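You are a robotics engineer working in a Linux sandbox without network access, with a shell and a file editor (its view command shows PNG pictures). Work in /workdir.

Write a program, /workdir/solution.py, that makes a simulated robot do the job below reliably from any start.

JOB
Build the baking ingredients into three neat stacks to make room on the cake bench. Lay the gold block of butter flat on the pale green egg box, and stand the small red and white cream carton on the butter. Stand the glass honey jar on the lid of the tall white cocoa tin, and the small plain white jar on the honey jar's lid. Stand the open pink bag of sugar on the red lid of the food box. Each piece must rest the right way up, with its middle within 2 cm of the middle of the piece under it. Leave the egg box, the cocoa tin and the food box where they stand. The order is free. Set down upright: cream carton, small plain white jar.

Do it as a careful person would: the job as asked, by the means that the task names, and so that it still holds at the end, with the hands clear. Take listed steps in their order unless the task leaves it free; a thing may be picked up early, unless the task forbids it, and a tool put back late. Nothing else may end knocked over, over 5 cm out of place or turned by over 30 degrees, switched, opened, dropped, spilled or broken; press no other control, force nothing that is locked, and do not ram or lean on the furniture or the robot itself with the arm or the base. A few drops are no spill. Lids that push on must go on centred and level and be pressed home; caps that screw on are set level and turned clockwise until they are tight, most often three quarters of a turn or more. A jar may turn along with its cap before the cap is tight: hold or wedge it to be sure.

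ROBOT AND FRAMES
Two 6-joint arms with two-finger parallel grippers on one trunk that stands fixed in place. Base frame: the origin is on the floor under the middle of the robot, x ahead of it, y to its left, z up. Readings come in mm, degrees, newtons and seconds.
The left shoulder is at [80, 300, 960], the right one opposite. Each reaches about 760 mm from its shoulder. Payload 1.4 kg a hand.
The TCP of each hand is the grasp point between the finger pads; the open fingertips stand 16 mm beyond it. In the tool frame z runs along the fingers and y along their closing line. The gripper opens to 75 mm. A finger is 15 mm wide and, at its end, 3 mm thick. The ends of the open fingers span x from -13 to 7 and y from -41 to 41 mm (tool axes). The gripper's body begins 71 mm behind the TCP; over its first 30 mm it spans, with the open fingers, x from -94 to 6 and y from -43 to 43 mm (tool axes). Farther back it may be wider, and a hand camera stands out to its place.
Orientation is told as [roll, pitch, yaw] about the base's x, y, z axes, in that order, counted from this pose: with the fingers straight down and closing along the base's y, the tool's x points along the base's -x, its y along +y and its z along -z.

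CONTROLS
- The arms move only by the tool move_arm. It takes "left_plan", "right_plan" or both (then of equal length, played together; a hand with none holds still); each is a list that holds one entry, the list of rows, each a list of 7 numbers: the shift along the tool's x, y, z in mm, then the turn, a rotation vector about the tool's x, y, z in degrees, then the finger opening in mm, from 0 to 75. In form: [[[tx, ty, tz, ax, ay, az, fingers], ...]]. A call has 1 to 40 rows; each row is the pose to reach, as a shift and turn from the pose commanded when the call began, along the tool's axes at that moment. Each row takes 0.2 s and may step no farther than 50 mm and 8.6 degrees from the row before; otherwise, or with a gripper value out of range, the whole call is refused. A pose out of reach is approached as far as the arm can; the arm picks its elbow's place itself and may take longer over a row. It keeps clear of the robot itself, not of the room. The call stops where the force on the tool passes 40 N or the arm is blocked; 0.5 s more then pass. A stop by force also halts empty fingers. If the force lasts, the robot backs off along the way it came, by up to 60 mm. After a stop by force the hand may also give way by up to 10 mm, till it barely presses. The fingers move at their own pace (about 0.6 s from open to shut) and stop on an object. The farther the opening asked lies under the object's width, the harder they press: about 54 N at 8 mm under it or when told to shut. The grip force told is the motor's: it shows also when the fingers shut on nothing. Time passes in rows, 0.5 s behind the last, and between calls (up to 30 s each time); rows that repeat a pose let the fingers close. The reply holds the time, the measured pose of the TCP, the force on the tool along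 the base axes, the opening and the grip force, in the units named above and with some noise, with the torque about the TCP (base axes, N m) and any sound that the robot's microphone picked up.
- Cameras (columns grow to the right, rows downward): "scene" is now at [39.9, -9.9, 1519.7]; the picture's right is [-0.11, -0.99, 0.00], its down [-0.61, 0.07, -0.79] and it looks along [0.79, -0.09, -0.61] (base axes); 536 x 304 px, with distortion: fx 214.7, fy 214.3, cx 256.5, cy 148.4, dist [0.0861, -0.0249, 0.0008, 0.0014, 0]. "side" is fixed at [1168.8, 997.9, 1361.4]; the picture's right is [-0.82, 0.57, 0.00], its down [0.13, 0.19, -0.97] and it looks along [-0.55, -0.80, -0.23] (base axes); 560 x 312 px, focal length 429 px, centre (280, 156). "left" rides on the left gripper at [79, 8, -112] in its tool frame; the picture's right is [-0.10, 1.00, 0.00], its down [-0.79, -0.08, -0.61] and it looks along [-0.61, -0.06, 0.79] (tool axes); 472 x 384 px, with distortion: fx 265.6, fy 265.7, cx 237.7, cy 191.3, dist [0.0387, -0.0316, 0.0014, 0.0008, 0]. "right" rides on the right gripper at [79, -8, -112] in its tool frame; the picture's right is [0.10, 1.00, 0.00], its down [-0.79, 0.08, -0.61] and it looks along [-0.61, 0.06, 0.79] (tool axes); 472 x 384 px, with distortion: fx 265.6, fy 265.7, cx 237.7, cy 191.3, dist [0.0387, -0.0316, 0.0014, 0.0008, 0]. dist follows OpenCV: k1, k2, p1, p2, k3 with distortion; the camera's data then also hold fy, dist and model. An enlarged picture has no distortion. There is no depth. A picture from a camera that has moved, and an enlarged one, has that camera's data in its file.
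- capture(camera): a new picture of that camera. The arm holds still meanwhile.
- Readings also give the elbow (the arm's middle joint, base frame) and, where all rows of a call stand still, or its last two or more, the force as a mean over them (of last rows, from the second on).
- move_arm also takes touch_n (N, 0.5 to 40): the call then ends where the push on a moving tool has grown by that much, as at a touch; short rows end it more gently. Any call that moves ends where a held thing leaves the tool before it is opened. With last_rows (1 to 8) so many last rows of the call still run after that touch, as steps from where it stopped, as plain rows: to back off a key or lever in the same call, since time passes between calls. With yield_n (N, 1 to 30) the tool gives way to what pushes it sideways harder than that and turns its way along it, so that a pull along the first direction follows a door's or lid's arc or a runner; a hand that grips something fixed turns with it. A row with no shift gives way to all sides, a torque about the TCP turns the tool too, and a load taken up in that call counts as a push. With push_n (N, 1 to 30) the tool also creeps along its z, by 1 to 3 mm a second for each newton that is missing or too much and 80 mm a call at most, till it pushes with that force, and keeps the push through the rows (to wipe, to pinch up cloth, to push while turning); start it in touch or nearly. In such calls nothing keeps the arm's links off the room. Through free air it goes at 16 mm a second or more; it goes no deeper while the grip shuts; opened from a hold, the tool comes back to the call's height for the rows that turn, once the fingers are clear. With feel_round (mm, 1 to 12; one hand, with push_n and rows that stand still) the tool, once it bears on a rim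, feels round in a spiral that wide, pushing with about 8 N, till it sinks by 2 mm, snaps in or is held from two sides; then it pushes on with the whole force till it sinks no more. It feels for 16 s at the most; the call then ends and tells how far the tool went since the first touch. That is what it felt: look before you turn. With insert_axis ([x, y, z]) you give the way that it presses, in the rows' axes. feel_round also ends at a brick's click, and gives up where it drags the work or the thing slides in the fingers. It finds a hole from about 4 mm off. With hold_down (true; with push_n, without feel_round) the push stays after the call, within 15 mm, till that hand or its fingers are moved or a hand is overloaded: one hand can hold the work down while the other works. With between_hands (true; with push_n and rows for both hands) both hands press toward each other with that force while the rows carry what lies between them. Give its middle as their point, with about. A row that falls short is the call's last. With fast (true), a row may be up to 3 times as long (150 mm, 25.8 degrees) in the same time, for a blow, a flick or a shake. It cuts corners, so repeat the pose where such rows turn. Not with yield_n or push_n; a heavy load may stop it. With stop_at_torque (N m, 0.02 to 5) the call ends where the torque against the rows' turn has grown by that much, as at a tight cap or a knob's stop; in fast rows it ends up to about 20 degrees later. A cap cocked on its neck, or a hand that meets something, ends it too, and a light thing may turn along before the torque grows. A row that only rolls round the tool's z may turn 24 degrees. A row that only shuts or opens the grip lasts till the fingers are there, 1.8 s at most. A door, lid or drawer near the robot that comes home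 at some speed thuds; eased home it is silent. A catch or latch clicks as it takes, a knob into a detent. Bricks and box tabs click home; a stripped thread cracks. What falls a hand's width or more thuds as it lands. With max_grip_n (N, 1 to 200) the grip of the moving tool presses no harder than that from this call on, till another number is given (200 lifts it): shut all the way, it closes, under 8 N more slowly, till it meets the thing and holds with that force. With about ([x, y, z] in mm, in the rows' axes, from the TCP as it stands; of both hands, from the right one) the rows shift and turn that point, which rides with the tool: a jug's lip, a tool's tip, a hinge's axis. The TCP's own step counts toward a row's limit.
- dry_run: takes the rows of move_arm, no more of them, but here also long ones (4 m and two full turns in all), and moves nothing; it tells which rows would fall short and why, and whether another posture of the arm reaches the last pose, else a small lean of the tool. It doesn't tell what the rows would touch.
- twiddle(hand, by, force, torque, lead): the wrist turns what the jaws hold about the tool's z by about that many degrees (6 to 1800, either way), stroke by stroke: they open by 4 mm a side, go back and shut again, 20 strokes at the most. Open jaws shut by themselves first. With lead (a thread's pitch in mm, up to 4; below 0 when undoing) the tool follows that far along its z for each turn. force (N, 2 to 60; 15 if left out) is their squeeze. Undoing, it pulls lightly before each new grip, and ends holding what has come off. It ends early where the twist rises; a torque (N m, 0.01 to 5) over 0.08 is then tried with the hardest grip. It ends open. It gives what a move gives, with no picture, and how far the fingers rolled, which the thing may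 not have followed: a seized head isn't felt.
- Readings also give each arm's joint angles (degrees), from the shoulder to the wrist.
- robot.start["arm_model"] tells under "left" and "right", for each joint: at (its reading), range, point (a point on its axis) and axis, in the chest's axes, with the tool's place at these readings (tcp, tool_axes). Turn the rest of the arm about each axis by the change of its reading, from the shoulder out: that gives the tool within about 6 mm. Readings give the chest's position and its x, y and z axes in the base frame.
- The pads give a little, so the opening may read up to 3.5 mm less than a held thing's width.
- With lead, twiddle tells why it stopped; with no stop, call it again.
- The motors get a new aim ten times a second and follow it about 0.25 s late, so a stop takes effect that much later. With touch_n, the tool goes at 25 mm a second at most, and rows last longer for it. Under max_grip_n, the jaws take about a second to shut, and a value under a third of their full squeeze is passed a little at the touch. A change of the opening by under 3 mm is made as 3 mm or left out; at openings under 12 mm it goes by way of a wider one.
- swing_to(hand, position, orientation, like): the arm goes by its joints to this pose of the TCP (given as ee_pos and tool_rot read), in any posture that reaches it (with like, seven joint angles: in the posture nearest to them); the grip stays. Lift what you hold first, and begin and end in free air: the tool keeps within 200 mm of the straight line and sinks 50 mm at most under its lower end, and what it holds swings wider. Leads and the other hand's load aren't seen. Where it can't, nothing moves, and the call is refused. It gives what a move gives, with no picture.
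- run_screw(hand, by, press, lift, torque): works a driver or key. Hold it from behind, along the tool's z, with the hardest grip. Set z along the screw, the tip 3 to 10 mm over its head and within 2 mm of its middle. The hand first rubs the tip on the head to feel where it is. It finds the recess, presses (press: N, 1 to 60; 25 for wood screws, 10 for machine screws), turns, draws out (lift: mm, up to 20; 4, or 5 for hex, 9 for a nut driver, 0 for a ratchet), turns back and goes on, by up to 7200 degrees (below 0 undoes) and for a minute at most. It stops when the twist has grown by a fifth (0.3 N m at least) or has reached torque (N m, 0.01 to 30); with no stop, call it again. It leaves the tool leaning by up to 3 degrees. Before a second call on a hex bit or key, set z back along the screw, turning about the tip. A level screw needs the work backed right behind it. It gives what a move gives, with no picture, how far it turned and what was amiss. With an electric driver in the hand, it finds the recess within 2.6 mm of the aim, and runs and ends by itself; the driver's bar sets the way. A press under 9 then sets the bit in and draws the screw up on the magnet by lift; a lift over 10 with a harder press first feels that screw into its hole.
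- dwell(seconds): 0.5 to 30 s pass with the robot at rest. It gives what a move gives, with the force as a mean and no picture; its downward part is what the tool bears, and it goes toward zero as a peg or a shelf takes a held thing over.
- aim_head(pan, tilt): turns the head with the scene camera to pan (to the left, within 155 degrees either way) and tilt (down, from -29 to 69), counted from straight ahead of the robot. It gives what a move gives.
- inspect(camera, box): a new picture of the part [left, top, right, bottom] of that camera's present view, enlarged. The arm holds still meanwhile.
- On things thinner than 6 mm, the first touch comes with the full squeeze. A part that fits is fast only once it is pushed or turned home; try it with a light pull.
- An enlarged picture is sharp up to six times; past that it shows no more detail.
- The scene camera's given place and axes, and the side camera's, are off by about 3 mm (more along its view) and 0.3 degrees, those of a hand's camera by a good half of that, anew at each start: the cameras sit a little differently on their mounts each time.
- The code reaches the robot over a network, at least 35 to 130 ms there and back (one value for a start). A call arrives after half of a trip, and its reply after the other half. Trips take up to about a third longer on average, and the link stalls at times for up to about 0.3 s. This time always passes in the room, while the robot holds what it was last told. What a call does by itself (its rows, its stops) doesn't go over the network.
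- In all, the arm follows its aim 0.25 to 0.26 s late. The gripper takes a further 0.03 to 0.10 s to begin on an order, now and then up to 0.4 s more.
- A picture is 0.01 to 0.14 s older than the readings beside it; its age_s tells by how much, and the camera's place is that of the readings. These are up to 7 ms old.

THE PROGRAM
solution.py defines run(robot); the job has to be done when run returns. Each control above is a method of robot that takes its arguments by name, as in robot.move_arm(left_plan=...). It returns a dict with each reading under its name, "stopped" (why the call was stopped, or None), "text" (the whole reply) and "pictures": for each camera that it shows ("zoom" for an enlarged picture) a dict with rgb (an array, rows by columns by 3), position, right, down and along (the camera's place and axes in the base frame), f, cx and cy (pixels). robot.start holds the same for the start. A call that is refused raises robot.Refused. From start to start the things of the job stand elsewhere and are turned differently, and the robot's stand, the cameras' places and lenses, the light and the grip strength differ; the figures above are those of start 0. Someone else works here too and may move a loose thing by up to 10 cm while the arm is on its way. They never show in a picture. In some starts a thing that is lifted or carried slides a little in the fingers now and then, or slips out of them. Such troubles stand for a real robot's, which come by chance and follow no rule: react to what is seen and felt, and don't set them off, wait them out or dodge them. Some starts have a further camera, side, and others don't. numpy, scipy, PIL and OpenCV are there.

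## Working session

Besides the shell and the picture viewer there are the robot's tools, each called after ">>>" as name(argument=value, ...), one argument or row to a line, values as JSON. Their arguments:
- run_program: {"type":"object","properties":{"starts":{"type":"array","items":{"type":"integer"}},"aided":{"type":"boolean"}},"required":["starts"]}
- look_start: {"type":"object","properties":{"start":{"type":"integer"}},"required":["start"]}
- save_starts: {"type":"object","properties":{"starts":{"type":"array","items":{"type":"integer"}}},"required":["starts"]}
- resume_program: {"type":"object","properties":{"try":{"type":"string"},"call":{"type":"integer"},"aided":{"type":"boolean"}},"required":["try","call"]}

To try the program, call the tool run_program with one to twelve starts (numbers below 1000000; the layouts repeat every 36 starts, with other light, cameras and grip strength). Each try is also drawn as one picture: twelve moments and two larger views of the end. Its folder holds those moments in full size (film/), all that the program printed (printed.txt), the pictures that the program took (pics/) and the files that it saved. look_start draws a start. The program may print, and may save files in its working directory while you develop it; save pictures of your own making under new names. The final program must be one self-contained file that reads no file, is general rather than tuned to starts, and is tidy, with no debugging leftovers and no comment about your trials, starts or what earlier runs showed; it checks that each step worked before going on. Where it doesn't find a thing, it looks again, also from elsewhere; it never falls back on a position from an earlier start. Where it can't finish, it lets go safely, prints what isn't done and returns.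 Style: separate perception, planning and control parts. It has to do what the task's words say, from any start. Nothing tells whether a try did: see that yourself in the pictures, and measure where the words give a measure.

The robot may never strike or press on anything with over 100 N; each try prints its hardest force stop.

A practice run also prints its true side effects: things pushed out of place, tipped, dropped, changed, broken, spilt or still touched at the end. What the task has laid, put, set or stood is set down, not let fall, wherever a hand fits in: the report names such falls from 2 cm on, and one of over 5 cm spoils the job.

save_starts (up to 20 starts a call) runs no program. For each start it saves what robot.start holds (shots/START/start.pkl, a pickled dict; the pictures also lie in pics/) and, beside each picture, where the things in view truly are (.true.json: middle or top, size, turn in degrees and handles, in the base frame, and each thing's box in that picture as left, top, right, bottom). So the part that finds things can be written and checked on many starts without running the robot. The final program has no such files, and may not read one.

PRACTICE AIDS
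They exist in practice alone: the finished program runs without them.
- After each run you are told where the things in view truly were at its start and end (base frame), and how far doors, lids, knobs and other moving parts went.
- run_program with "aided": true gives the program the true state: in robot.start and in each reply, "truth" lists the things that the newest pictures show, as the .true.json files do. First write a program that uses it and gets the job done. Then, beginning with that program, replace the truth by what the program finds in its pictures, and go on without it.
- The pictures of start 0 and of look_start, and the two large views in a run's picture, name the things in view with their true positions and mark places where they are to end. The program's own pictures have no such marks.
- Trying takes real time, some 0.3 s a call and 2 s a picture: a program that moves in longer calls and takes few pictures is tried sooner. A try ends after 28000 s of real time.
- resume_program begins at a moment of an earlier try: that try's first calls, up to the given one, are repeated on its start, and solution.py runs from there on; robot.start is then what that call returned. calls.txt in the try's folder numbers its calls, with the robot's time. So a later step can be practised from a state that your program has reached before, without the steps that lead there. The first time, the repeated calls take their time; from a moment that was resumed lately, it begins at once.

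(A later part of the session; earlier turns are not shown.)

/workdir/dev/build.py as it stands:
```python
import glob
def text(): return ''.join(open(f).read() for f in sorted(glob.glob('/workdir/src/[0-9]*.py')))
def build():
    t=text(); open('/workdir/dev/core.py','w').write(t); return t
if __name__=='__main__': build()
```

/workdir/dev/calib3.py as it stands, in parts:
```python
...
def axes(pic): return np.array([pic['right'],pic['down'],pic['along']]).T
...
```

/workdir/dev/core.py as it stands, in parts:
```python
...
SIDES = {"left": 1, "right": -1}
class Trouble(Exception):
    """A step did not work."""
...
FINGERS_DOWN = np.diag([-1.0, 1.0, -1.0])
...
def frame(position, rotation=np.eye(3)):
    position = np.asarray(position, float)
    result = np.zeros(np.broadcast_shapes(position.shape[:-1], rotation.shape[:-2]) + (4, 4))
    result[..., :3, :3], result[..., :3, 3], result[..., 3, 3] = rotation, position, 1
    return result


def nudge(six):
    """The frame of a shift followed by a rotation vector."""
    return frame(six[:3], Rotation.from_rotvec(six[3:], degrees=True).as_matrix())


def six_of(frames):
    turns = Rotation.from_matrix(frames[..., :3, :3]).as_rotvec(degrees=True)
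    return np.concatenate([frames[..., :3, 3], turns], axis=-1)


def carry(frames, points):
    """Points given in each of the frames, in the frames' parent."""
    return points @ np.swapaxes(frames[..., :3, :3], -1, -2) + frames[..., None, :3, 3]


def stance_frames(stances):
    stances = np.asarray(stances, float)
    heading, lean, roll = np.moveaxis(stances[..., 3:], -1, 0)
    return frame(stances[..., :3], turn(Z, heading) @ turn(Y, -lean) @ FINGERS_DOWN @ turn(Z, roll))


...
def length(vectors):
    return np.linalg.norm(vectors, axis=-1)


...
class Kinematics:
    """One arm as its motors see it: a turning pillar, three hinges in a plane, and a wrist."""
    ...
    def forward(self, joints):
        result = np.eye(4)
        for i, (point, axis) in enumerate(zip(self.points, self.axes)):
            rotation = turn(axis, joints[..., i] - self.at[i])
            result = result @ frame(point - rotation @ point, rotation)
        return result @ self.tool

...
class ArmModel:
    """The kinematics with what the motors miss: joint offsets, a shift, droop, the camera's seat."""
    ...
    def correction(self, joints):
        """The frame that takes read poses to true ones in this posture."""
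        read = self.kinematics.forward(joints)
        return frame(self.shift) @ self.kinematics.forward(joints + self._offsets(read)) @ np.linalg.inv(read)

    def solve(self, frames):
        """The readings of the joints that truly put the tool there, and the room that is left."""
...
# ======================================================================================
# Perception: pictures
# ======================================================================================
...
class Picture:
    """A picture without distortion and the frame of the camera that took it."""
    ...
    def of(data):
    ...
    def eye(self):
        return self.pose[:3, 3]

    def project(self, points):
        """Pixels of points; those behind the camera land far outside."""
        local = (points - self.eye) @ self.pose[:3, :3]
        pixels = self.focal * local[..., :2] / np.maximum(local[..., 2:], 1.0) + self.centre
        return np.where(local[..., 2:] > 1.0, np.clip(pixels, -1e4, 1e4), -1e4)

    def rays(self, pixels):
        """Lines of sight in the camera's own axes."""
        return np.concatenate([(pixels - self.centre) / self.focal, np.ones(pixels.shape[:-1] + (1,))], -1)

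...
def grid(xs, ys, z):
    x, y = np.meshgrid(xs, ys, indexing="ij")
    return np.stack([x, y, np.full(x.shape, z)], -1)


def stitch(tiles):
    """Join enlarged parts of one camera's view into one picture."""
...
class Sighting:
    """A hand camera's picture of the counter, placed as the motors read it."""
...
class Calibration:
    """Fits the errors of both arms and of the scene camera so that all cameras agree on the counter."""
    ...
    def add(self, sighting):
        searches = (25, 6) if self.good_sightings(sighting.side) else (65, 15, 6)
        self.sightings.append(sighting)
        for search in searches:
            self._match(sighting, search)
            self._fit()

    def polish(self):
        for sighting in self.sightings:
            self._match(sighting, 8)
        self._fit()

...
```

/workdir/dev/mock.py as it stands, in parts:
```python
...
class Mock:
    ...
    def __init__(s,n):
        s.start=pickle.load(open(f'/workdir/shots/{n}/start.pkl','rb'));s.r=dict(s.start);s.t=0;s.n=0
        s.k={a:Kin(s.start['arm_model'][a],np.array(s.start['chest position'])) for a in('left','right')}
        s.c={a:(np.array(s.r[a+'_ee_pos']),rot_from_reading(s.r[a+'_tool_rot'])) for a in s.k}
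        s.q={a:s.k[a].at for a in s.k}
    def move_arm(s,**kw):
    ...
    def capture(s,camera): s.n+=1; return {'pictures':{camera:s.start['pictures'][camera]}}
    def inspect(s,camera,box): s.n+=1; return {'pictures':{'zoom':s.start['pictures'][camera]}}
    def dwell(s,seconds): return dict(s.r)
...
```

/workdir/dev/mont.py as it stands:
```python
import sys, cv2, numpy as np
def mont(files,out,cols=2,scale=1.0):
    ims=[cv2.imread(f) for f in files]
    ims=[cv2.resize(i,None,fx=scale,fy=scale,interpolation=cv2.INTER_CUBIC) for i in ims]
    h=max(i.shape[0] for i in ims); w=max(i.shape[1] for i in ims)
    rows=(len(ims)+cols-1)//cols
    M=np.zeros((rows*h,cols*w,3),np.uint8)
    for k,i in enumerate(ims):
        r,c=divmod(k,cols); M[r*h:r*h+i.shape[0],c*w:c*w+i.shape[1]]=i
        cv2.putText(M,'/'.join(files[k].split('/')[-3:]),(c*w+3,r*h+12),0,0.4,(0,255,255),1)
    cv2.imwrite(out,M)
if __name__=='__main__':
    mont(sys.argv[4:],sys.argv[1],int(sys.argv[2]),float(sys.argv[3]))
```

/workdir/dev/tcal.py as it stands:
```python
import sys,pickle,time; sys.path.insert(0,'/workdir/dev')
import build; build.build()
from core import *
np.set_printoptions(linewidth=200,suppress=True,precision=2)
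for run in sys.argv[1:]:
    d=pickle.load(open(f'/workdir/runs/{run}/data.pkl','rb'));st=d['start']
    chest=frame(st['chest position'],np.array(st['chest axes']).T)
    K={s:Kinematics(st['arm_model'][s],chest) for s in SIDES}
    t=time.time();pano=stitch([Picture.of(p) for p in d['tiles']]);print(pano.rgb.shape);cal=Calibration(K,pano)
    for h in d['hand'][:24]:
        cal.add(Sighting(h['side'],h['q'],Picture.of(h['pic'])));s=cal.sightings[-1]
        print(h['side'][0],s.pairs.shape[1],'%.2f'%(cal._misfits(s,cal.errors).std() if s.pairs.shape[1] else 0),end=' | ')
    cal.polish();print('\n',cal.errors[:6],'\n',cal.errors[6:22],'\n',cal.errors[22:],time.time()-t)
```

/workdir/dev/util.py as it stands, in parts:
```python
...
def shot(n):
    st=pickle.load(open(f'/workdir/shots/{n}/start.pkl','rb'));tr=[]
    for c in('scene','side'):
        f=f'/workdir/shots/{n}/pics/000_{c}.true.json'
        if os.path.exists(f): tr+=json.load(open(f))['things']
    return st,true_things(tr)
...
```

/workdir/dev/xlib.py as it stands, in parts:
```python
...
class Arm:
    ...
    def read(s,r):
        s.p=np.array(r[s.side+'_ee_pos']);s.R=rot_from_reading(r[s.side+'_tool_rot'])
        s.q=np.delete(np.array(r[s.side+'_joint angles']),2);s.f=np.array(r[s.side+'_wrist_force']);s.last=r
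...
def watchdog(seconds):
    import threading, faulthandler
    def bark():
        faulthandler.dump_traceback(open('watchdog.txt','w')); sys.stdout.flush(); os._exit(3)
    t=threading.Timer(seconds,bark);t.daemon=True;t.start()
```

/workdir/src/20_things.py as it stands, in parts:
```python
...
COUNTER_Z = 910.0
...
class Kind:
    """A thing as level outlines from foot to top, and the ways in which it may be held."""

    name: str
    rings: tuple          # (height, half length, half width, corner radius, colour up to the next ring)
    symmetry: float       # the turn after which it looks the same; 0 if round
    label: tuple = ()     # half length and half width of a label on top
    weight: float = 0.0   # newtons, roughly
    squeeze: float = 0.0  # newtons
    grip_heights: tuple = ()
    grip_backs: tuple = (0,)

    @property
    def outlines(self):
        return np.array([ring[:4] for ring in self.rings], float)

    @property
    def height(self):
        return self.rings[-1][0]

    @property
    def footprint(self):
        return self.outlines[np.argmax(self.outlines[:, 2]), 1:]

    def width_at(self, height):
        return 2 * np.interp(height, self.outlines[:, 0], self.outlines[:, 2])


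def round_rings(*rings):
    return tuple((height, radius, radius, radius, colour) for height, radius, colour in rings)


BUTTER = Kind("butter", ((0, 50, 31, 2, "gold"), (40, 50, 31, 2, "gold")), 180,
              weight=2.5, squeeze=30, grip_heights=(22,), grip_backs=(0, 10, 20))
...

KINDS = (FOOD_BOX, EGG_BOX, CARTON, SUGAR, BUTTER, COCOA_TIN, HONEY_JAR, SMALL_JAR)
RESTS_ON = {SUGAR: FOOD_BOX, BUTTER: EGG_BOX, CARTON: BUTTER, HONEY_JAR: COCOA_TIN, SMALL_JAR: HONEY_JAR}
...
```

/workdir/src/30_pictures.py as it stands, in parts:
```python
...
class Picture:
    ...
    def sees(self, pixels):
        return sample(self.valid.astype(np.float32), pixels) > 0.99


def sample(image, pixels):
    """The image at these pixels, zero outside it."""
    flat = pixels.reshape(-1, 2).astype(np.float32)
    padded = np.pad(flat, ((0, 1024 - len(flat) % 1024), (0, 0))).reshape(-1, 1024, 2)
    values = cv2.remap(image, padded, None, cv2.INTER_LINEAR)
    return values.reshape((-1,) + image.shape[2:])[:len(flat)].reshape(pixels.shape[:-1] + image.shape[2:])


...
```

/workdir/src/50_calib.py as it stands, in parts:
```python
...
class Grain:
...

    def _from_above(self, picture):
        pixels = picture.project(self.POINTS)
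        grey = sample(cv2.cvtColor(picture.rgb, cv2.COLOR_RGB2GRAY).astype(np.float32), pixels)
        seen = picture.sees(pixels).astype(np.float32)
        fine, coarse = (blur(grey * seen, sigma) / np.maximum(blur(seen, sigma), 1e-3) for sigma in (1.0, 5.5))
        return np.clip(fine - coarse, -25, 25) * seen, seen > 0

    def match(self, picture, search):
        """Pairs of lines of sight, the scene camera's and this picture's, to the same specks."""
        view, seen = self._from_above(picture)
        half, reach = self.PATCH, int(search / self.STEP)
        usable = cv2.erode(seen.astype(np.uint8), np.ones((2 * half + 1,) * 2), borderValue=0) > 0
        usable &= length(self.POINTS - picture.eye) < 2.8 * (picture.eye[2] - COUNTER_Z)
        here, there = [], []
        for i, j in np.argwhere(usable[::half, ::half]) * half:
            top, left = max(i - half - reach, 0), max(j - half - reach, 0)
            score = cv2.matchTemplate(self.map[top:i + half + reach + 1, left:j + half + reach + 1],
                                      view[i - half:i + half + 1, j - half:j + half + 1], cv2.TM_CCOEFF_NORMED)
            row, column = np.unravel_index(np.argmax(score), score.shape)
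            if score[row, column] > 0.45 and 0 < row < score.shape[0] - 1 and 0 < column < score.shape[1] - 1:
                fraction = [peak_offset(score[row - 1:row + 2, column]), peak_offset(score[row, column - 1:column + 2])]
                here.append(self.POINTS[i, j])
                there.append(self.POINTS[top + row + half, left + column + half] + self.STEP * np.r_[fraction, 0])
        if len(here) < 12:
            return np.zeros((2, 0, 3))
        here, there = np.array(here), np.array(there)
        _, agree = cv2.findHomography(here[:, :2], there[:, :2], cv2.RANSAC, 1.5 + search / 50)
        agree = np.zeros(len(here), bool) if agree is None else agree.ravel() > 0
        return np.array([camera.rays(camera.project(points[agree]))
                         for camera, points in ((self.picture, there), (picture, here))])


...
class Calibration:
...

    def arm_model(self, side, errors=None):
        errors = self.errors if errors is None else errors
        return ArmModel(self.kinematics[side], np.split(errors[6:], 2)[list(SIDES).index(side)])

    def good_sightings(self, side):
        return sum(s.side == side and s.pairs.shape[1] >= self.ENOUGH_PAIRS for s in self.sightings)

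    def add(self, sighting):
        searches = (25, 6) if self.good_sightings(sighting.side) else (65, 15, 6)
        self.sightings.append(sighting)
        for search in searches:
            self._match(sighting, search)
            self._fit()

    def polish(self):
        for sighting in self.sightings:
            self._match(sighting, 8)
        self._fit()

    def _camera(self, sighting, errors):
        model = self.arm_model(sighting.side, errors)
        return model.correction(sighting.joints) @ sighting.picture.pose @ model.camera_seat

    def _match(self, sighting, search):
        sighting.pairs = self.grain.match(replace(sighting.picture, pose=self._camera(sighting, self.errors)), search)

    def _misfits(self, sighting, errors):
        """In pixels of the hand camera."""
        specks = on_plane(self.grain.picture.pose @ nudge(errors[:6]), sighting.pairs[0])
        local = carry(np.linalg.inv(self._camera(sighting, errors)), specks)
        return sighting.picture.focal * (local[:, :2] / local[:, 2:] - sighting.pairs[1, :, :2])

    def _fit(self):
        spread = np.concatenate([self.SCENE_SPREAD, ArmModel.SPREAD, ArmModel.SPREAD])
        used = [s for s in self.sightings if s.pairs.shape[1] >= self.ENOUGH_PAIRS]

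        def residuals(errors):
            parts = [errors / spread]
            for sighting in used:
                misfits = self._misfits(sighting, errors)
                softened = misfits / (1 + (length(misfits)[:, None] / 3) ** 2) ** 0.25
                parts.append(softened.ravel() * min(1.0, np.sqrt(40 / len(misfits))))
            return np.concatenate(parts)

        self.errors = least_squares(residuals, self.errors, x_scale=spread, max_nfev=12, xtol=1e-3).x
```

View /workdir/tmp/m.png

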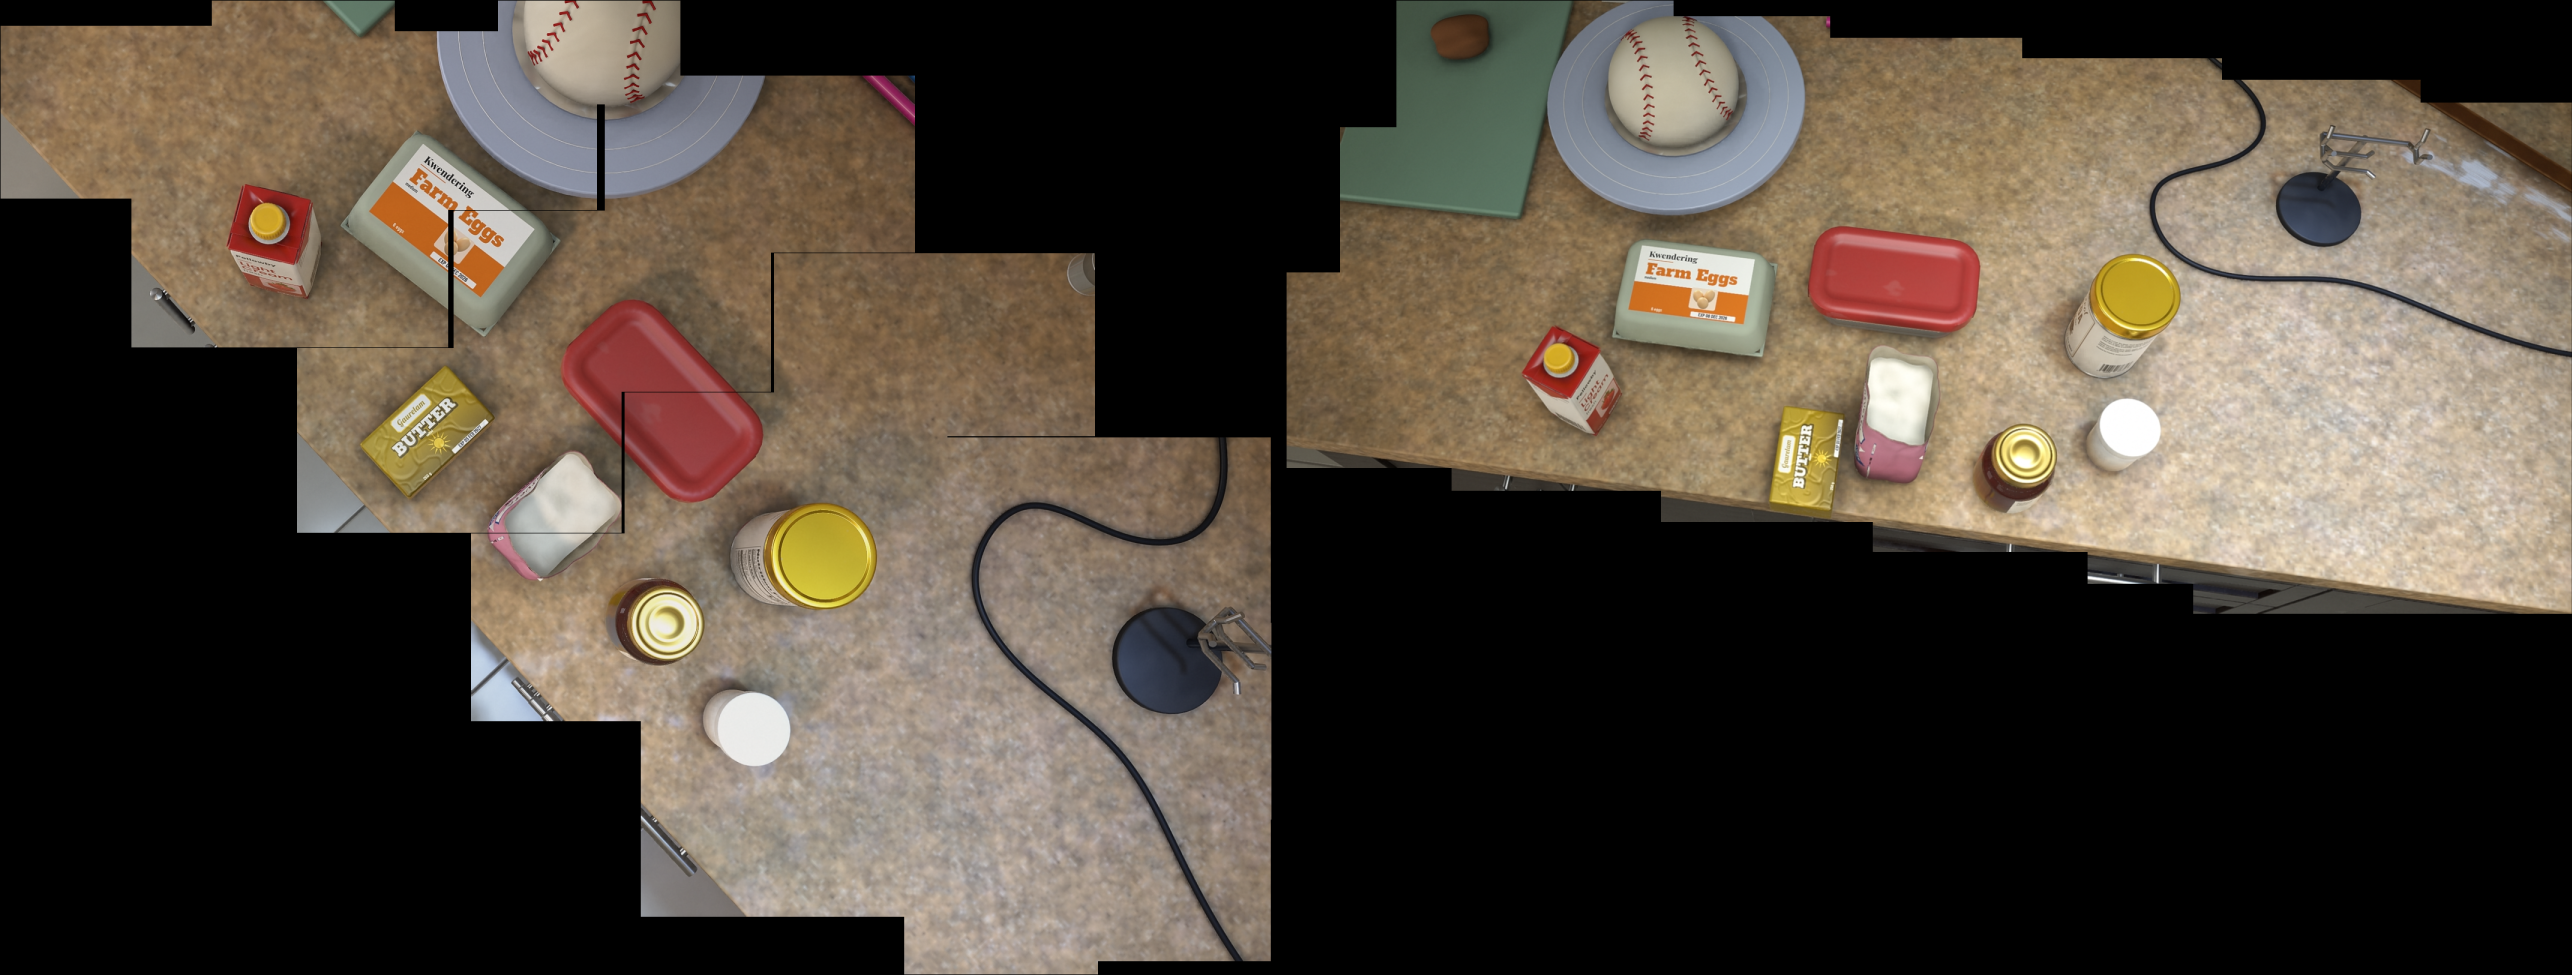

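```bash
cd /workdir; python3 - <<'E'
import re
p='src/20_things.py';s=open(p).read()
a=s.index('BUTTER = Kind(');b=s.index('KINDS = (')
s=s[:a]+'''BUTTER = Kind("butter", ((0, 49.5, 30, 2, "gold"), (39.5, 49.5, 30, 2, "gold")), 180,
              squeeze=30, grip_heights=(22, 26), grip_backs=(0, 10, 20))
EGG_BOX = Kind("egg box", ((0, 62, 38, 18, None), (34, 72, 47, 10, None), (34.1, 78, 53, 1, "green"),
                           (36, 78, 53, 1, "green"), (36.1, 76, 52, 12, "green"), (64, 71.5, 47.5, 14, "green"),
                           (70, 64.5, 40.5, 10, "green")), 180, label=(58, 35))
CARTON = Kind("cream carton", ((0, 27.5, 27.5, 2, "print"), (123.5, 27.5, 27.5, 2, "red"),
                               (123.6, 12.5, 12.5, 12.5, "gold"), (136, 12.5, 12.5, 12.5, "gold")), 90,
              squeeze=35, grip_heights=(70, 85, 100))
COCOA_TIN = Kind("cocoa tin", round_rings((0, 38.5, "white"), (111.5, 38.5, "gold"), (111.6, 41.5, "gold"),
                                          (128.5, 41.5, "gold")), 0)
HONEY_JAR = Kind("honey jar", round_rings((0, 32, "amber"), (5, 34, "print"), (53, 34, "amber"), (67, 34, "amber"),
                                          (84, 27, "gold"), (84.1, 29.5, "gold"), (98, 29.5, "gold")), 0,
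                 squeeze=50, grip_heights=(91,))
SMALL_JAR = Kind("small jar", round_rings((0, 25.5, "white"), (57, 25.5, "white"), (57.1, 29, "white"),
                                          (70, 29, "white")), 0,
                 squeeze=35, grip_heights=(35, 61))
FOOD_BOX = Kind("food box", ((0, 74, 38, 15, None), (50, 78, 42, 18, "red"), (50.1, 84, 48.5, 28, "red"),
                             (64, 84, 48.5, 28, "red"), (68, 80, 44.5, 24, "red")), 180)
SUGAR = Kind("bag of sugar", ((0, 43.5, 30, 12, "pink"), (15, 45, 32, 12, "pink"), (90, 45, 32, 12, "pink"),
                              (136, 43.5, 29, 14, "white")), 180,
             squeeze=50, grip_heights=(70, 80, 90), grip_backs=(0, 10, 18))

'''+s[b:]
s=s.replace("    weight: float = 0.0   # newtons, roughly\n","")
open(p,'w').write(s)
E
cat > src/70_control.py <<'E'


# ======================================================================================
# Control
# ======================================================================================

def pose_gap(wanted, found):
    """Shift and turn from one pose to another, along the base's axes."""
    return six_of(frame(wanted[:3, 3] - found[:3, 3], wanted[:3, :3] @ found[:3, :3].T))


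def small_steps(poses):
    """The poses after the first, with more put between them where a step is too long for a row."""
    result = []
    for before, after in zip(poses, poses[1:]):
        step = six_of(np.linalg.inv(before) @ after)
        count = int(max(length(step[:3]) / 48, length(step[3:]) / 8.3)) + 1
        result += [before @ nudge(step * i / count) for i in range(1, count + 1)]
    return np.array(result)


class Hand:
    """Drives one soft arm to true stances: it commands the pose ahead by the lag that it reads."""

    FREE, LADEN, CAREFUL = 42.0, 24.0, 10.0  # paces, mm a row
    MOST_LAG = np.array([20, 20, 35, 9, 9, 9])

    def __init__(self, robot, side):
        start = robot.start
        chest = frame(start["chest position"], np.array(start["chest axes"]).T)
        self.robot, self.side = robot, side
        self.model = ArmModel(Kinematics(start["arm_model"][side], chest))
        self._read(start)
        self.command = self.read_pose
        self.stance = np.r_[self.read_pose[:3, 3], 0, 0, 0]
        self.lag = np.zeros(6)
        self.fingers = WIDE_OPEN

    def _read(self, reply):
        rotation = Rotation.from_euler("xyz", reply[f"{self.side}_tool_rot"], degrees=True).as_matrix()
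        self.read_pose = frame(reply[f"{self.side}_ee_pos"], rotation @ FINGERS_DOWN)
        self.joints = np.array(reply[f"{self.side}_joint angles"])[self.model.kinematics.used]
        self.opening = reply[f"{self.side}_opening"]

    @property
    def pose(self):
        """Where the tool truly is."""
        return self.model.correction(self.joints) @ self.read_pose

    @property
    def error(self):
        return pose_gap(stance_frames(self.stance), self.pose)

    def _commands(self, stances):
        poses = self.model.kinematics.forward(self.model.solve(stance_frames(stances))[0])
        return frame(poses[:, :3, 3] + self.lag[:3], nudge(self.lag)[:3, :3] @ poses[:, :3, :3])

    def _play(self, poses, **options):
        """Send poses as rows; gives the reason if the robot stopped."""
        poses = small_steps([self.command, *poses])
        for first in range(0, len(poses), 40):
            part = poses[first:first + 40]
            rows = [[*row, self.fingers] for row in six_of(np.linalg.inv(self.command) @ part).round(3).tolist()]
            reply = self.robot.move_arm(**{f"{self.side}_plan": [rows]}, **options)
            self._read(reply)
            if reply["stopped"]:
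                self.command = self.read_pose
                return reply["stopped"]
            self.command = part[-1]
        return None

    def go(self, waypoints, pace):
        """Move through stances, easing in and out of each."""
        legs = []
        for start, end in zip([self.stance, *waypoints], np.array(waypoints, float)):
            count = int(1.5 * stance_distance(start, end) / pace) + 1
            share = np.arange(1, count + 1)[:, None] / count
            legs.append(start + (end - start) * share * share * (3 - 2 * share))
        stances = np.concatenate(legs + [legs[-1][-1:]])
        stopped = self._play(self._commands(stances))
        if stopped:
            self.stance = stances[np.argmin(length(stances[:, :3] - self.pose[:3, 3]))]
            self.lag = np.zeros(6)
            raise Trouble(f"the {self.side} arm stopped: {stopped}")
        self.stance = stances[-1]

    def settle(self, tolerance=1.2):
        """Take out what sag and friction leave; gives the distance that remains."""
        for _ in range(6):
            error = self.error
            if length(error[:3]) < tolerance and length(error[3:]) < 0.6 * tolerance:
                break
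            self.lag = np.clip(self.lag + error, -self.MOST_LAG, self.MOST_LAG)
            self.go([self.stance], self.CAREFUL)
        return length(self.error[:3])

    def set_fingers(self, opening, **options):
        self.fingers = opening
        self._play([self.command] * 3, **options)
E
cat > src/60_planning.py <<'E'


# ======================================================================================
# Planning
# ======================================================================================

WIDE_OPEN = 75.0


def stance_distance(a, b):
    return np.maximum(length(b[..., :3] - a[..., :3]), 5.5 * length(b[..., 3:] - a[..., 3:]))


def on_side(side, stances):
    """Stances of the left hand, mirrored for the right one."""
    return np.array(stances, float) * np.array([1, SIDES[side]])[[0, 1, 0, 1, 0, 1]]


PARKED = (130, 520, 1030, 60, 10, 0)
E
cat > src/55_eyes.py <<'E'


# ======================================================================================
# Perception: the cameras
# ======================================================================================

WORK_AREA = np.concatenate([grid(np.arange(340, 901, 20), np.arange(-620, 501, 20), COUNTER_Z).reshape(-1, 3),
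                            grid(np.arange(380, 801, 20), np.arange(-460, 461, 20), COUNTER_Z + 140).reshape(-1, 3)])


class RoomCamera:
    """A camera that stays where it is, and enlarges what it is asked to show."""

    DETAIL = 0.9  # mm a pixel

    def __init__(self, robot, name):
        self.robot, self.name = robot, name
        data = robot.start["pictures"][name]
        self.overview = Picture.of(data)
        self.distortion = data.get("dist", (0.0, 0.0))[:2]
        self.seat = np.eye(4)

    def show(self, points):
        """One enlarged picture that holds the points, or None if they are out of view."""
        overview = self.overview
        size = np.array(overview.valid.shape[::-1])
        pixels = overview.project(points)
        spread = np.minimum(np.sum(overview.rays(pixels)[:, :2] ** 2, axis=-1, keepdims=True), 2.5)
        pixels += (pixels - overview.centre) * spread * (self.distortion[0] + self.distortion[1] * spread)
        pixels = pixels[np.all((pixels > 0) & (pixels < size), axis=-1)]
        if len(pixels) == 0:
            return None
        zoom = np.clip(length(points.mean(axis=0) - overview.eye) / overview.focal / self.DETAIL, 1, 6)
        low, high = np.maximum(pixels.min(0) - 3, 0), np.minimum(pixels.max(0) + 3, size)
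        shapes = size / zoom, size[::-1] / zoom, np.full(2, np.sqrt(size.prod()) / zoom)
        box = np.minimum(min(shapes, key=lambda shape: np.ceil((high - low) / shape / 0.9).prod()), size)
        counts = np.ceil(np.maximum(high - low - box, 0) / box / 0.88).astype(int) + 1
        steps = [np.linspace(a, b, n) if n > 1 else [(a + b) / 2] for a, b, n in zip(low, high - box, counts)]
        corners = np.clip(list(itertools.product(*steps)), 0, size - box)
        nearest = np.argmin(np.abs((pixels[:, None] - corners - box / 2) / box).max(axis=-1), axis=1)
        tiles = []
        for corner in corners[np.unique(nearest)]:
            reply = self.robot.inspect(camera=self.name, box=[int(round(n)) for n in (*corner, *(corner + box))])
            tiles.append(Picture.of(reply["pictures"]["zoom"]))
        picture = stitch(tiles)
        return replace(picture, pose=picture.pose @ self.seat)
E
python3 - <<'E'
import sys; sys.path.insert(0,'/workdir/dev')
from util import *
st,T=shot(0)
chest=frame(st['chest position'],np.array(st['chest axes']).T)
for side in SIDES:
    M=ArmModel(Kinematics(st['arm_model'][side],chest))
    S=on_side(side,[(240,300,985,0,0,0),PARKED,(270,280,1070,25,50,90),(260,180,1250,-30,65,90),(490,200,1170,-40,70,90),(380,250,1130,-10,30,0),(520,170,1130,-45,50,-90),(480,280,1200,15,45,-70),PARKED])
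    for a,b in zip(S,S[1:]):
        P=np.linspace(a,b,20);q,room=M.solve(stance_frames(P));F=stance_frames(P)
        cam=carry(F,np.array([[85,0,-120.],[-90,75,-65],[-90,-75,-65],[0,41,16],[0,-41,16]]))
        print(side,b,room.min().round(),room[-1].round(),q[-1].round(),cam[...,2].min().round())
E
python3 dev/mont.py tmp/m.png 2 1.6 shots/0/pics/000_side.png shots/1/pics/000_side.png shots/2/pics/000_side.png shots/7/pics/000_side.png
```

```text
left [ 130.  520. 1030.   60.   10.    0.] 23.0 29.0 [-72.  -7.  99.  78.  88. -11.] 969.0
left [ 270.  280. 1070.   25.   50.   90.] 29.0 63.0 [ 45. -30. 121.  67. 136. -29.] 1014.0
left [ 260.  180. 1250.  -30.   65.   90.] 58.0 79.0 [ 60. -37.  94.  62. 117. -76.] 1028.0
left [ 490.  200. 1170.  -40.   70.   90.] 46.0 46.0 [   7.  -12.  107.   18.   59. -103.] 1122.0
left [ 380.  250. 1130.  -10.   30.    0.] 28.0 28.0 [ 9.  2. 69. 79. 89. -1.] 1116.0
left [ 520.  170. 1130.  -45.   50.  -90.] 28.0 45.0 [ 1. 21. 62. 55. 58. 58.] 1088.0
left [ 480.  280. 1200.   15.   45.  -70.] 34.0 34.0 [  1.   9.  55.  72. 102.  82.] 1088.0
left [ 130.  520. 1030.   60.   10.    0.] 23.0 29.0 [-72.  -7.  99.  78.  88. -11.] 1014.0
right [ 130. -520. 1030.  -60.   10.   -0.] 23.0 29.0 [-72.  -7.  99.  78.  88. -11.] 969.0
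right [ 270. -280. 1070.  -25.   50.  -90.] 29.0 63.0 [ 45. -30. 121.  67. 136. -29.] 1014.0
right [ 260. -180. 1250.   30.   65.  -90.] 58.0 79.0 [ 60. -37.  94.  62. 117. -76.] 1028.0
right [ 490. -200. 1170.   40.   70.  -90.] 46.0 46.0 [   7.  -12.  107.   18.   59. -103.] 1122.0
right [ 380. -250. 1130.   10.   30.   -0.] 28.0 28.0 [ 9.  2. 69. 79. 89. -1.] 1116.0
right [ 520. -170. 1130.   45.   50.   90.] 28.0 46.0 [ 1. 21. 62. 55. 58. 58.] 1088.0
right [ 480. -280. 1200.  -15.   45.   70.] 34.0 34.0 [  1.   9.  55.  72. 102.  82.] 1088.0
right [ 130. -520. 1030.  -60.   10.   -0.] 23.0 29.0 [-72.  -7.  99.  78.  88. -11.] 1014.0
```

View /workdir/tmp/m.png

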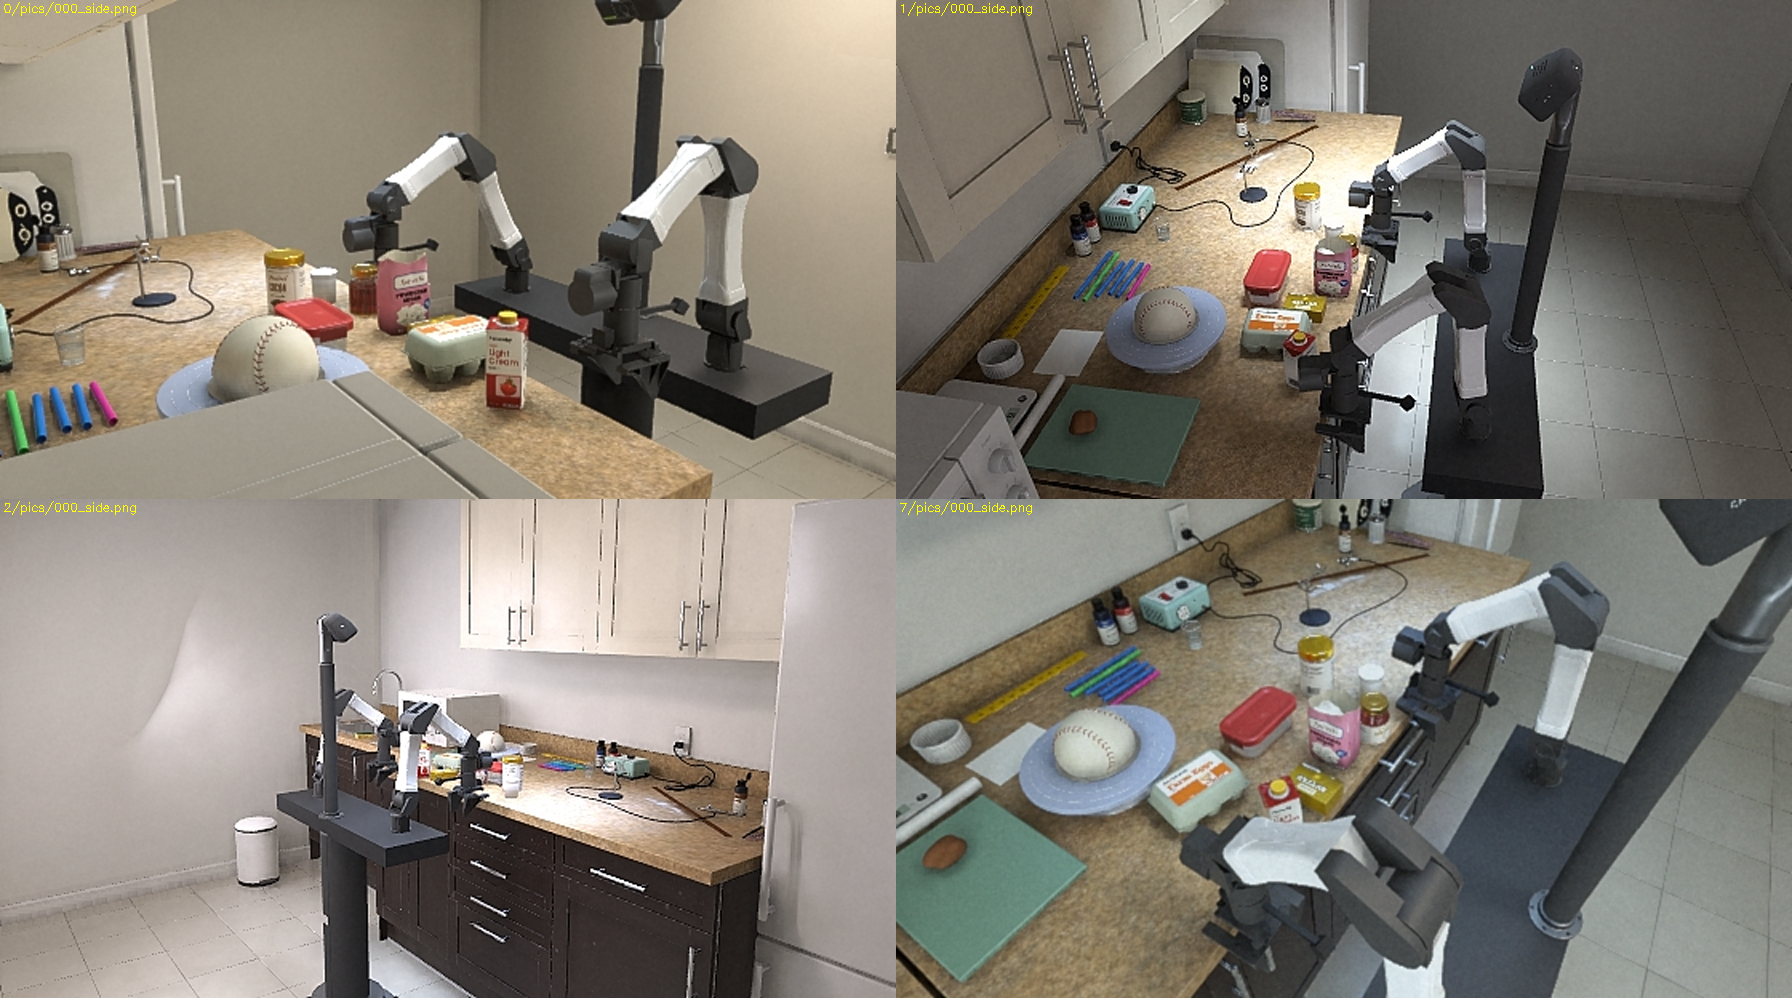

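```bash
cd /workdir; python3 - <<'E'
p='src/50_calib.py';s=open(p).read()
a=s.index('    def _from_above');b=s.index('        fine, coarse =')
s=s[:a]+'''    def _from_above(self, picture):
        grey, seen = (picture.from_above(image.astype(np.float32), self.POINTS)
                      for image in (cv2.cvtColor(picture.rgb, cv2.COLOR_RGB2GRAY), picture.valid))
        seen = (seen > 0.99).astype(np.float32)
'''+s[b:]
s=s.replace('''        usable &= length(self.POINTS - picture.eye) < 2.8 * (picture.eye[2] - COUNTER_Z)
''','''        near = length(self.POINTS[::half, ::half] - picture.eye) < 2.8 * (picture.eye[2] - COUNTER_Z)
''').replace("np.argwhere(usable[::half, ::half]) * half","np.argwhere(usable[::half, ::half] & near) * half")
a=s.index('    def _fit(self)')
s=s[:a]+'''    def _fit(self, sides):
        """Fit the scene camera and these arms."""
        spread = np.concatenate([self.SCENE_SPREAD, ArmModel.SPREAD, ArmModel.SPREAD])
        free = np.concatenate([[len(sides) > 1 or not self.good_sightings(other_side(sides[0]))] * 6]
                              + [[side in sides] * len(ArmModel.SPREAD) for side in SIDES])
        used = [s for s in self.sightings if s.side in sides and s.pairs.shape[1] >= self.ENOUGH_PAIRS]

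        def residuals(values):
            self.errors[free] = values
            parts = [values / spread[free]]
            for sighting in used:
                misfits = self._misfits(sighting, self.errors)
                softened = misfits / (1 + (length(misfits)[:, None] / 3) ** 2) ** 0.25
                parts.append(softened.ravel() * min(1.0, np.sqrt(40 / len(misfits))))
            return np.concatenate(parts)

        self.errors[free] = least_squares(residuals, self.errors[free], x_scale=spread[free], max_nfev=10, xtol=2e-3).x
'''
s=s.replace("""            self._match(sighting, search)
            self._fit()""","""            self._match(sighting, search)
            self._fit([sighting.side])""").replace("""            self._match(sighting, 8)
        self._fit()""","""            self._match(sighting, 8)
        self._fit(SIDES)""").replace("[len(sides) > 1 or not self.good_sightings(other_side(sides[0]))] * 6","[len(sides) > 1] * 6")
s=s.replace('"""Fit the scene camera and these arms."""','"""Fit these arms, and with both of them the scene camera too."""')
s=s.replace("errors = self.errors if errors is None else errors\n        return ArmModel(self.kinematics[side], np.split(errors[6:], 2)[list(SIDES).index(side)])",
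 "return ArmModel(self.kinematics[side], self.errors[6:].reshape(2, -1)[list(SIDES).index(side)].copy())").replace("def arm_model(self, side, errors=None)","def arm_model(self, side)")
s=s.replace("def _camera(self, sighting, errors)","def _camera(self, sighting)").replace("self.arm_model(sighting.side, errors)","self.arm_model(sighting.side)")
s=s.replace("self._camera(sighting, self.errors)","self._camera(sighting)").replace("self._camera(sighting, errors)","self._camera(sighting)").replace("def _misfits(self, sighting, errors)","def _misfits(self, sighting)").replace("nudge(errors[:6])","self.scene_seat").replace("self._misfits(sighting, self.errors)","self._misfits(sighting)")
open(p,'w').write(s)
p='src/30_pictures.py';s=open(p).read()
s=s.replace('''

def sample(''','''
    def from_above(self, image, points):
        """An image of this picture's size, spread over a level grid of points."""
        origin = points[0, 0]
        local = self.pose[:3, :3].T @ np.array([points[0, 1] - origin, points[1, 0] - origin, origin - self.eye]).T
        to_pixels = np.vstack([self.focal * local[:2] + np.outer(self.centre, local[2]), local[2]])
        rows, columns = points.shape[:2]
        ahead = np.arange(columns) * local[2, 0] + np.arange(rows)[:, None] * local[2, 1] + local[2, 2] > 1
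        spread = cv2.warpPerspective(image, to_pixels, (columns, rows), flags=cv2.INTER_LINEAR | cv2.WARP_INVERSE_MAP)
        spread[~ahead] = 0
        return spread


def sample(''',1)
s=s.replace('''        return sample(self.valid.astype(np.float32), pixels) > 0.99''','''        return sample(self.valid.view(np.uint8), pixels) > 0''')
open(p,'w').write(s)
E
sed -i 's/cal._misfits(s,cal.errors)/cal._misfits(s)/' dev/tcal.py; timeout 300 python3 dev/tcal.py 006_start5 006_start8
```

```text
(1625, 2120, 3)
l 131 0.14 | r 263 0.22 | l 52 0.28 | r 213 0.22 | l 177 0.30 | r 273 0.14 | l 156 0.16 | r 295 0.17 | l 234 0.33 | r 309 0.16 | l 85 0.25 | r 354 0.20 | l 167 0.22 | r 134 0.19 | l 73 0.39 | r 141 0.24 | l 46 0.32 | r 106 0.45 | l 0 0.00 | r 31 0.29 | l 0 0.00 | r 243 0.22 | l 0 0.00 | r 192 0.38 | 
 [ 0.65 -2.35 -8.33 -0.31 -0.1   0.15] 
 [ -0.14   0.11   0.23  -3.16  -0.91   1.68 -21.42   0.99   7.42  -1.28  -2.     0.82  -0.01  -0.14  -0.08   0.21] 
 [ -0.01   0.24  -0.72  -2.18   0.45  -0.23 -21.89  -7.49   3.45  -0.4   -0.86   1.07   0.2   -0.11  -0.07  -0.02] 24.70115327835083
(1024, 2144, 3)
l 136 0.16 | r 248 0.23 | l 62 0.28 | r 295 0.26 | l 187 0.30 | r 379 0.20 | l 161 0.21 | r 375 0.16 | l 287 0.34 | r 295 0.22 | l 78 0.33 | r 362 0.22 | l 141 0.26 | r 132 0.34 | l 118 0.54 | r 200 0.43 | l 74 0.30 | r 195 0.34 | l 0 0.00 | r 52 0.34 | l 0 0.00 | r 258 0.48 | l 22 0.49 | r 211 0.42 | 
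 [  0.1   -0.19 -10.32   0.16   0.09  -0.14] 
 [ 0.13 -0.04  0.58 -0.66  0.13 -2.12 -5.51  1.34  4.7   0.99 -1.45  3.65 -0.16 -0.04 -0.06 -0.04] 
 [-0.27  0.16  0.29  4.48 -0.43 -1.48 14.93 -0.49  0.91  0.87 -1.3  -0.49 -0.02  0.01 -0.05  0.11] 25.558264017105103
```

```bash
cd /workdir; cat >> src/60_planning.py <<'E'
SIGHTING_STANCES = ((270, 280, 1070, 25, 50, 90), (260, 180, 1250, -30, 65, 90), (490, 200, 1170, -40, 70, 90),
                    (380, 250, 1130, -10, 30, 0), (520, 170, 1145, -45, 52, -90), (480, 280, 1200, 15, 45, -70),
                    (440, 380, 1210, 0, 75, -95))
E
cat > src/80_job.py <<'E'


# ======================================================================================
# The job
# ======================================================================================

class Job:
    def __init__(self, robot):
        self.robot = robot
        self.hands = {side: Hand(robot, side) for side in SIDES}
        self.scene = RoomCamera(robot, "scene")

    def hand_picture(self, hand):
        return Picture.of(self.robot.capture(camera=hand.side)["pictures"][hand.side])

    def clear_the_view(self):
        for side, hand in self.hands.items():
            back = hand.stance - [60, 0, 0, 0, 0, 0]
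            hand.go([back, back + [0, 0, 100, 0, 0, 0], on_side(side, PARKED)], Hand.FREE)

    def calibrate(self, panorama):
        calibration = Calibration({side: hand.model.kinematics for side, hand in self.hands.items()}, panorama)
        for side, hand in self.hands.items():
            for stance in on_side(side, SIGHTING_STANCES):
                hand.go([stance], Hand.FREE)
                hand.wait()
                calibration.add(Sighting(side, hand.joints, self.hand_picture(hand)))
                hand.model = calibration.arm_model(side)
            hand.go([on_side(side, PARKED)], Hand.FREE)
        calibration.polish()
        for side, hand in self.hands.items():
            hand.model = calibration.arm_model(side)
        self.scene.seat = calibration.scene_seat
        return calibration
E
cat >> src/70_control.py <<'E'

    def wait(self):
        self._read(self.robot.dwell(seconds=0.5))
E
cat > solution.py <<'E'
import sys,pickle,time,json; sys.path.insert(0,'/workdir/dev')
from core import *
from xlib import watchdog
np.set_printoptions(linewidth=200,suppress=True,precision=2)
def run(robot):
    sys.stdout=open('log.txt','w',buffering=1);watchdog(1500)
    job=Job(robot);t=time.time();job.clear_the_view()
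    pano=job.scene.show(WORK_AREA);print(pano.rgb.shape,time.time()-t)
    cal=job.calibrate(pano);print(time.time()-t,time.process_time())
    print([(s.pairs.shape[1],round(float(cal._misfits(s).std()),2) if s.pairs.shape[1] else 0) for s in cal.sightings])
    print(cal.errors[:6],cal.errors[6:22],cal.errors[22:],sep='\n')
    P=lambda p:(p.rgb,p.pose,p.focal,p.centre,p.valid)
    pickle.dump(dict(pano=P(pano),errors=cal.errors,sight=[(s.side,s.joints,P(s.picture)) for s in cal.sightings]),open('data.pkl','wb'))
E
python3 dev/build.py; python3 - <<'E'
import re
p='/workdir/dev/mock.py';s=open(p).read()
s=s.replace("s.r=dict(s.start);","s.r=dict(s.start,stopped=None);")
open(p,'w').write(s)
E
timeout 200 python3 dev/mock.py 0; cat tmp/log.txt; timeout 200 python3 dev/mock.py 5;  cat tmp/log.txt
```

```text
(304, 536, 3) 0.10226011276245117
3.7739574909210205 4.692977199
[(0, 0), (0, 0), (0, 0), (0, 0), (0, 0), (0, 0), (0, 0), (0, 0), (0, 0), (0, 0), (0, 0), (0, 0), (0, 0), (0, 0)]
[0. 0. 0. 0. 0. 0.]
[0. 0. 0. 0. 0. 0. 0. 0. 0. 0. 0. 0. 0. 0. 0. 0.]
[0. 0. 0. 0. 0. 0. 0. 0. 0. 0. 0. 0. 0. 0. 0. 0.]
(304, 536, 3) 0.1097421646118164
3.7670211791992188 4.60283179
[(0, 0), (0, 0), (0, 0), (0, 0), (0, 0), (0, 0), (0, 0), (0, 0), (0, 0), (0, 0), (0, 0), (0, 0), (0, 0), (0, 0)]
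[0. 0. 0. 0. 0. 0.]
[0. 0. 0. 0. 0. 0. 0. 0. 0. 0. 0. 0. 0. 0. 0. 0.]
[0. 0. 0. 0. 0. 0. 0. 0. 0. 0. 0. 0. 0. 0. 0. 0.]mock done 42 67.2 3.791022300720215
mock done 41 67.2 3.787546157836914
```

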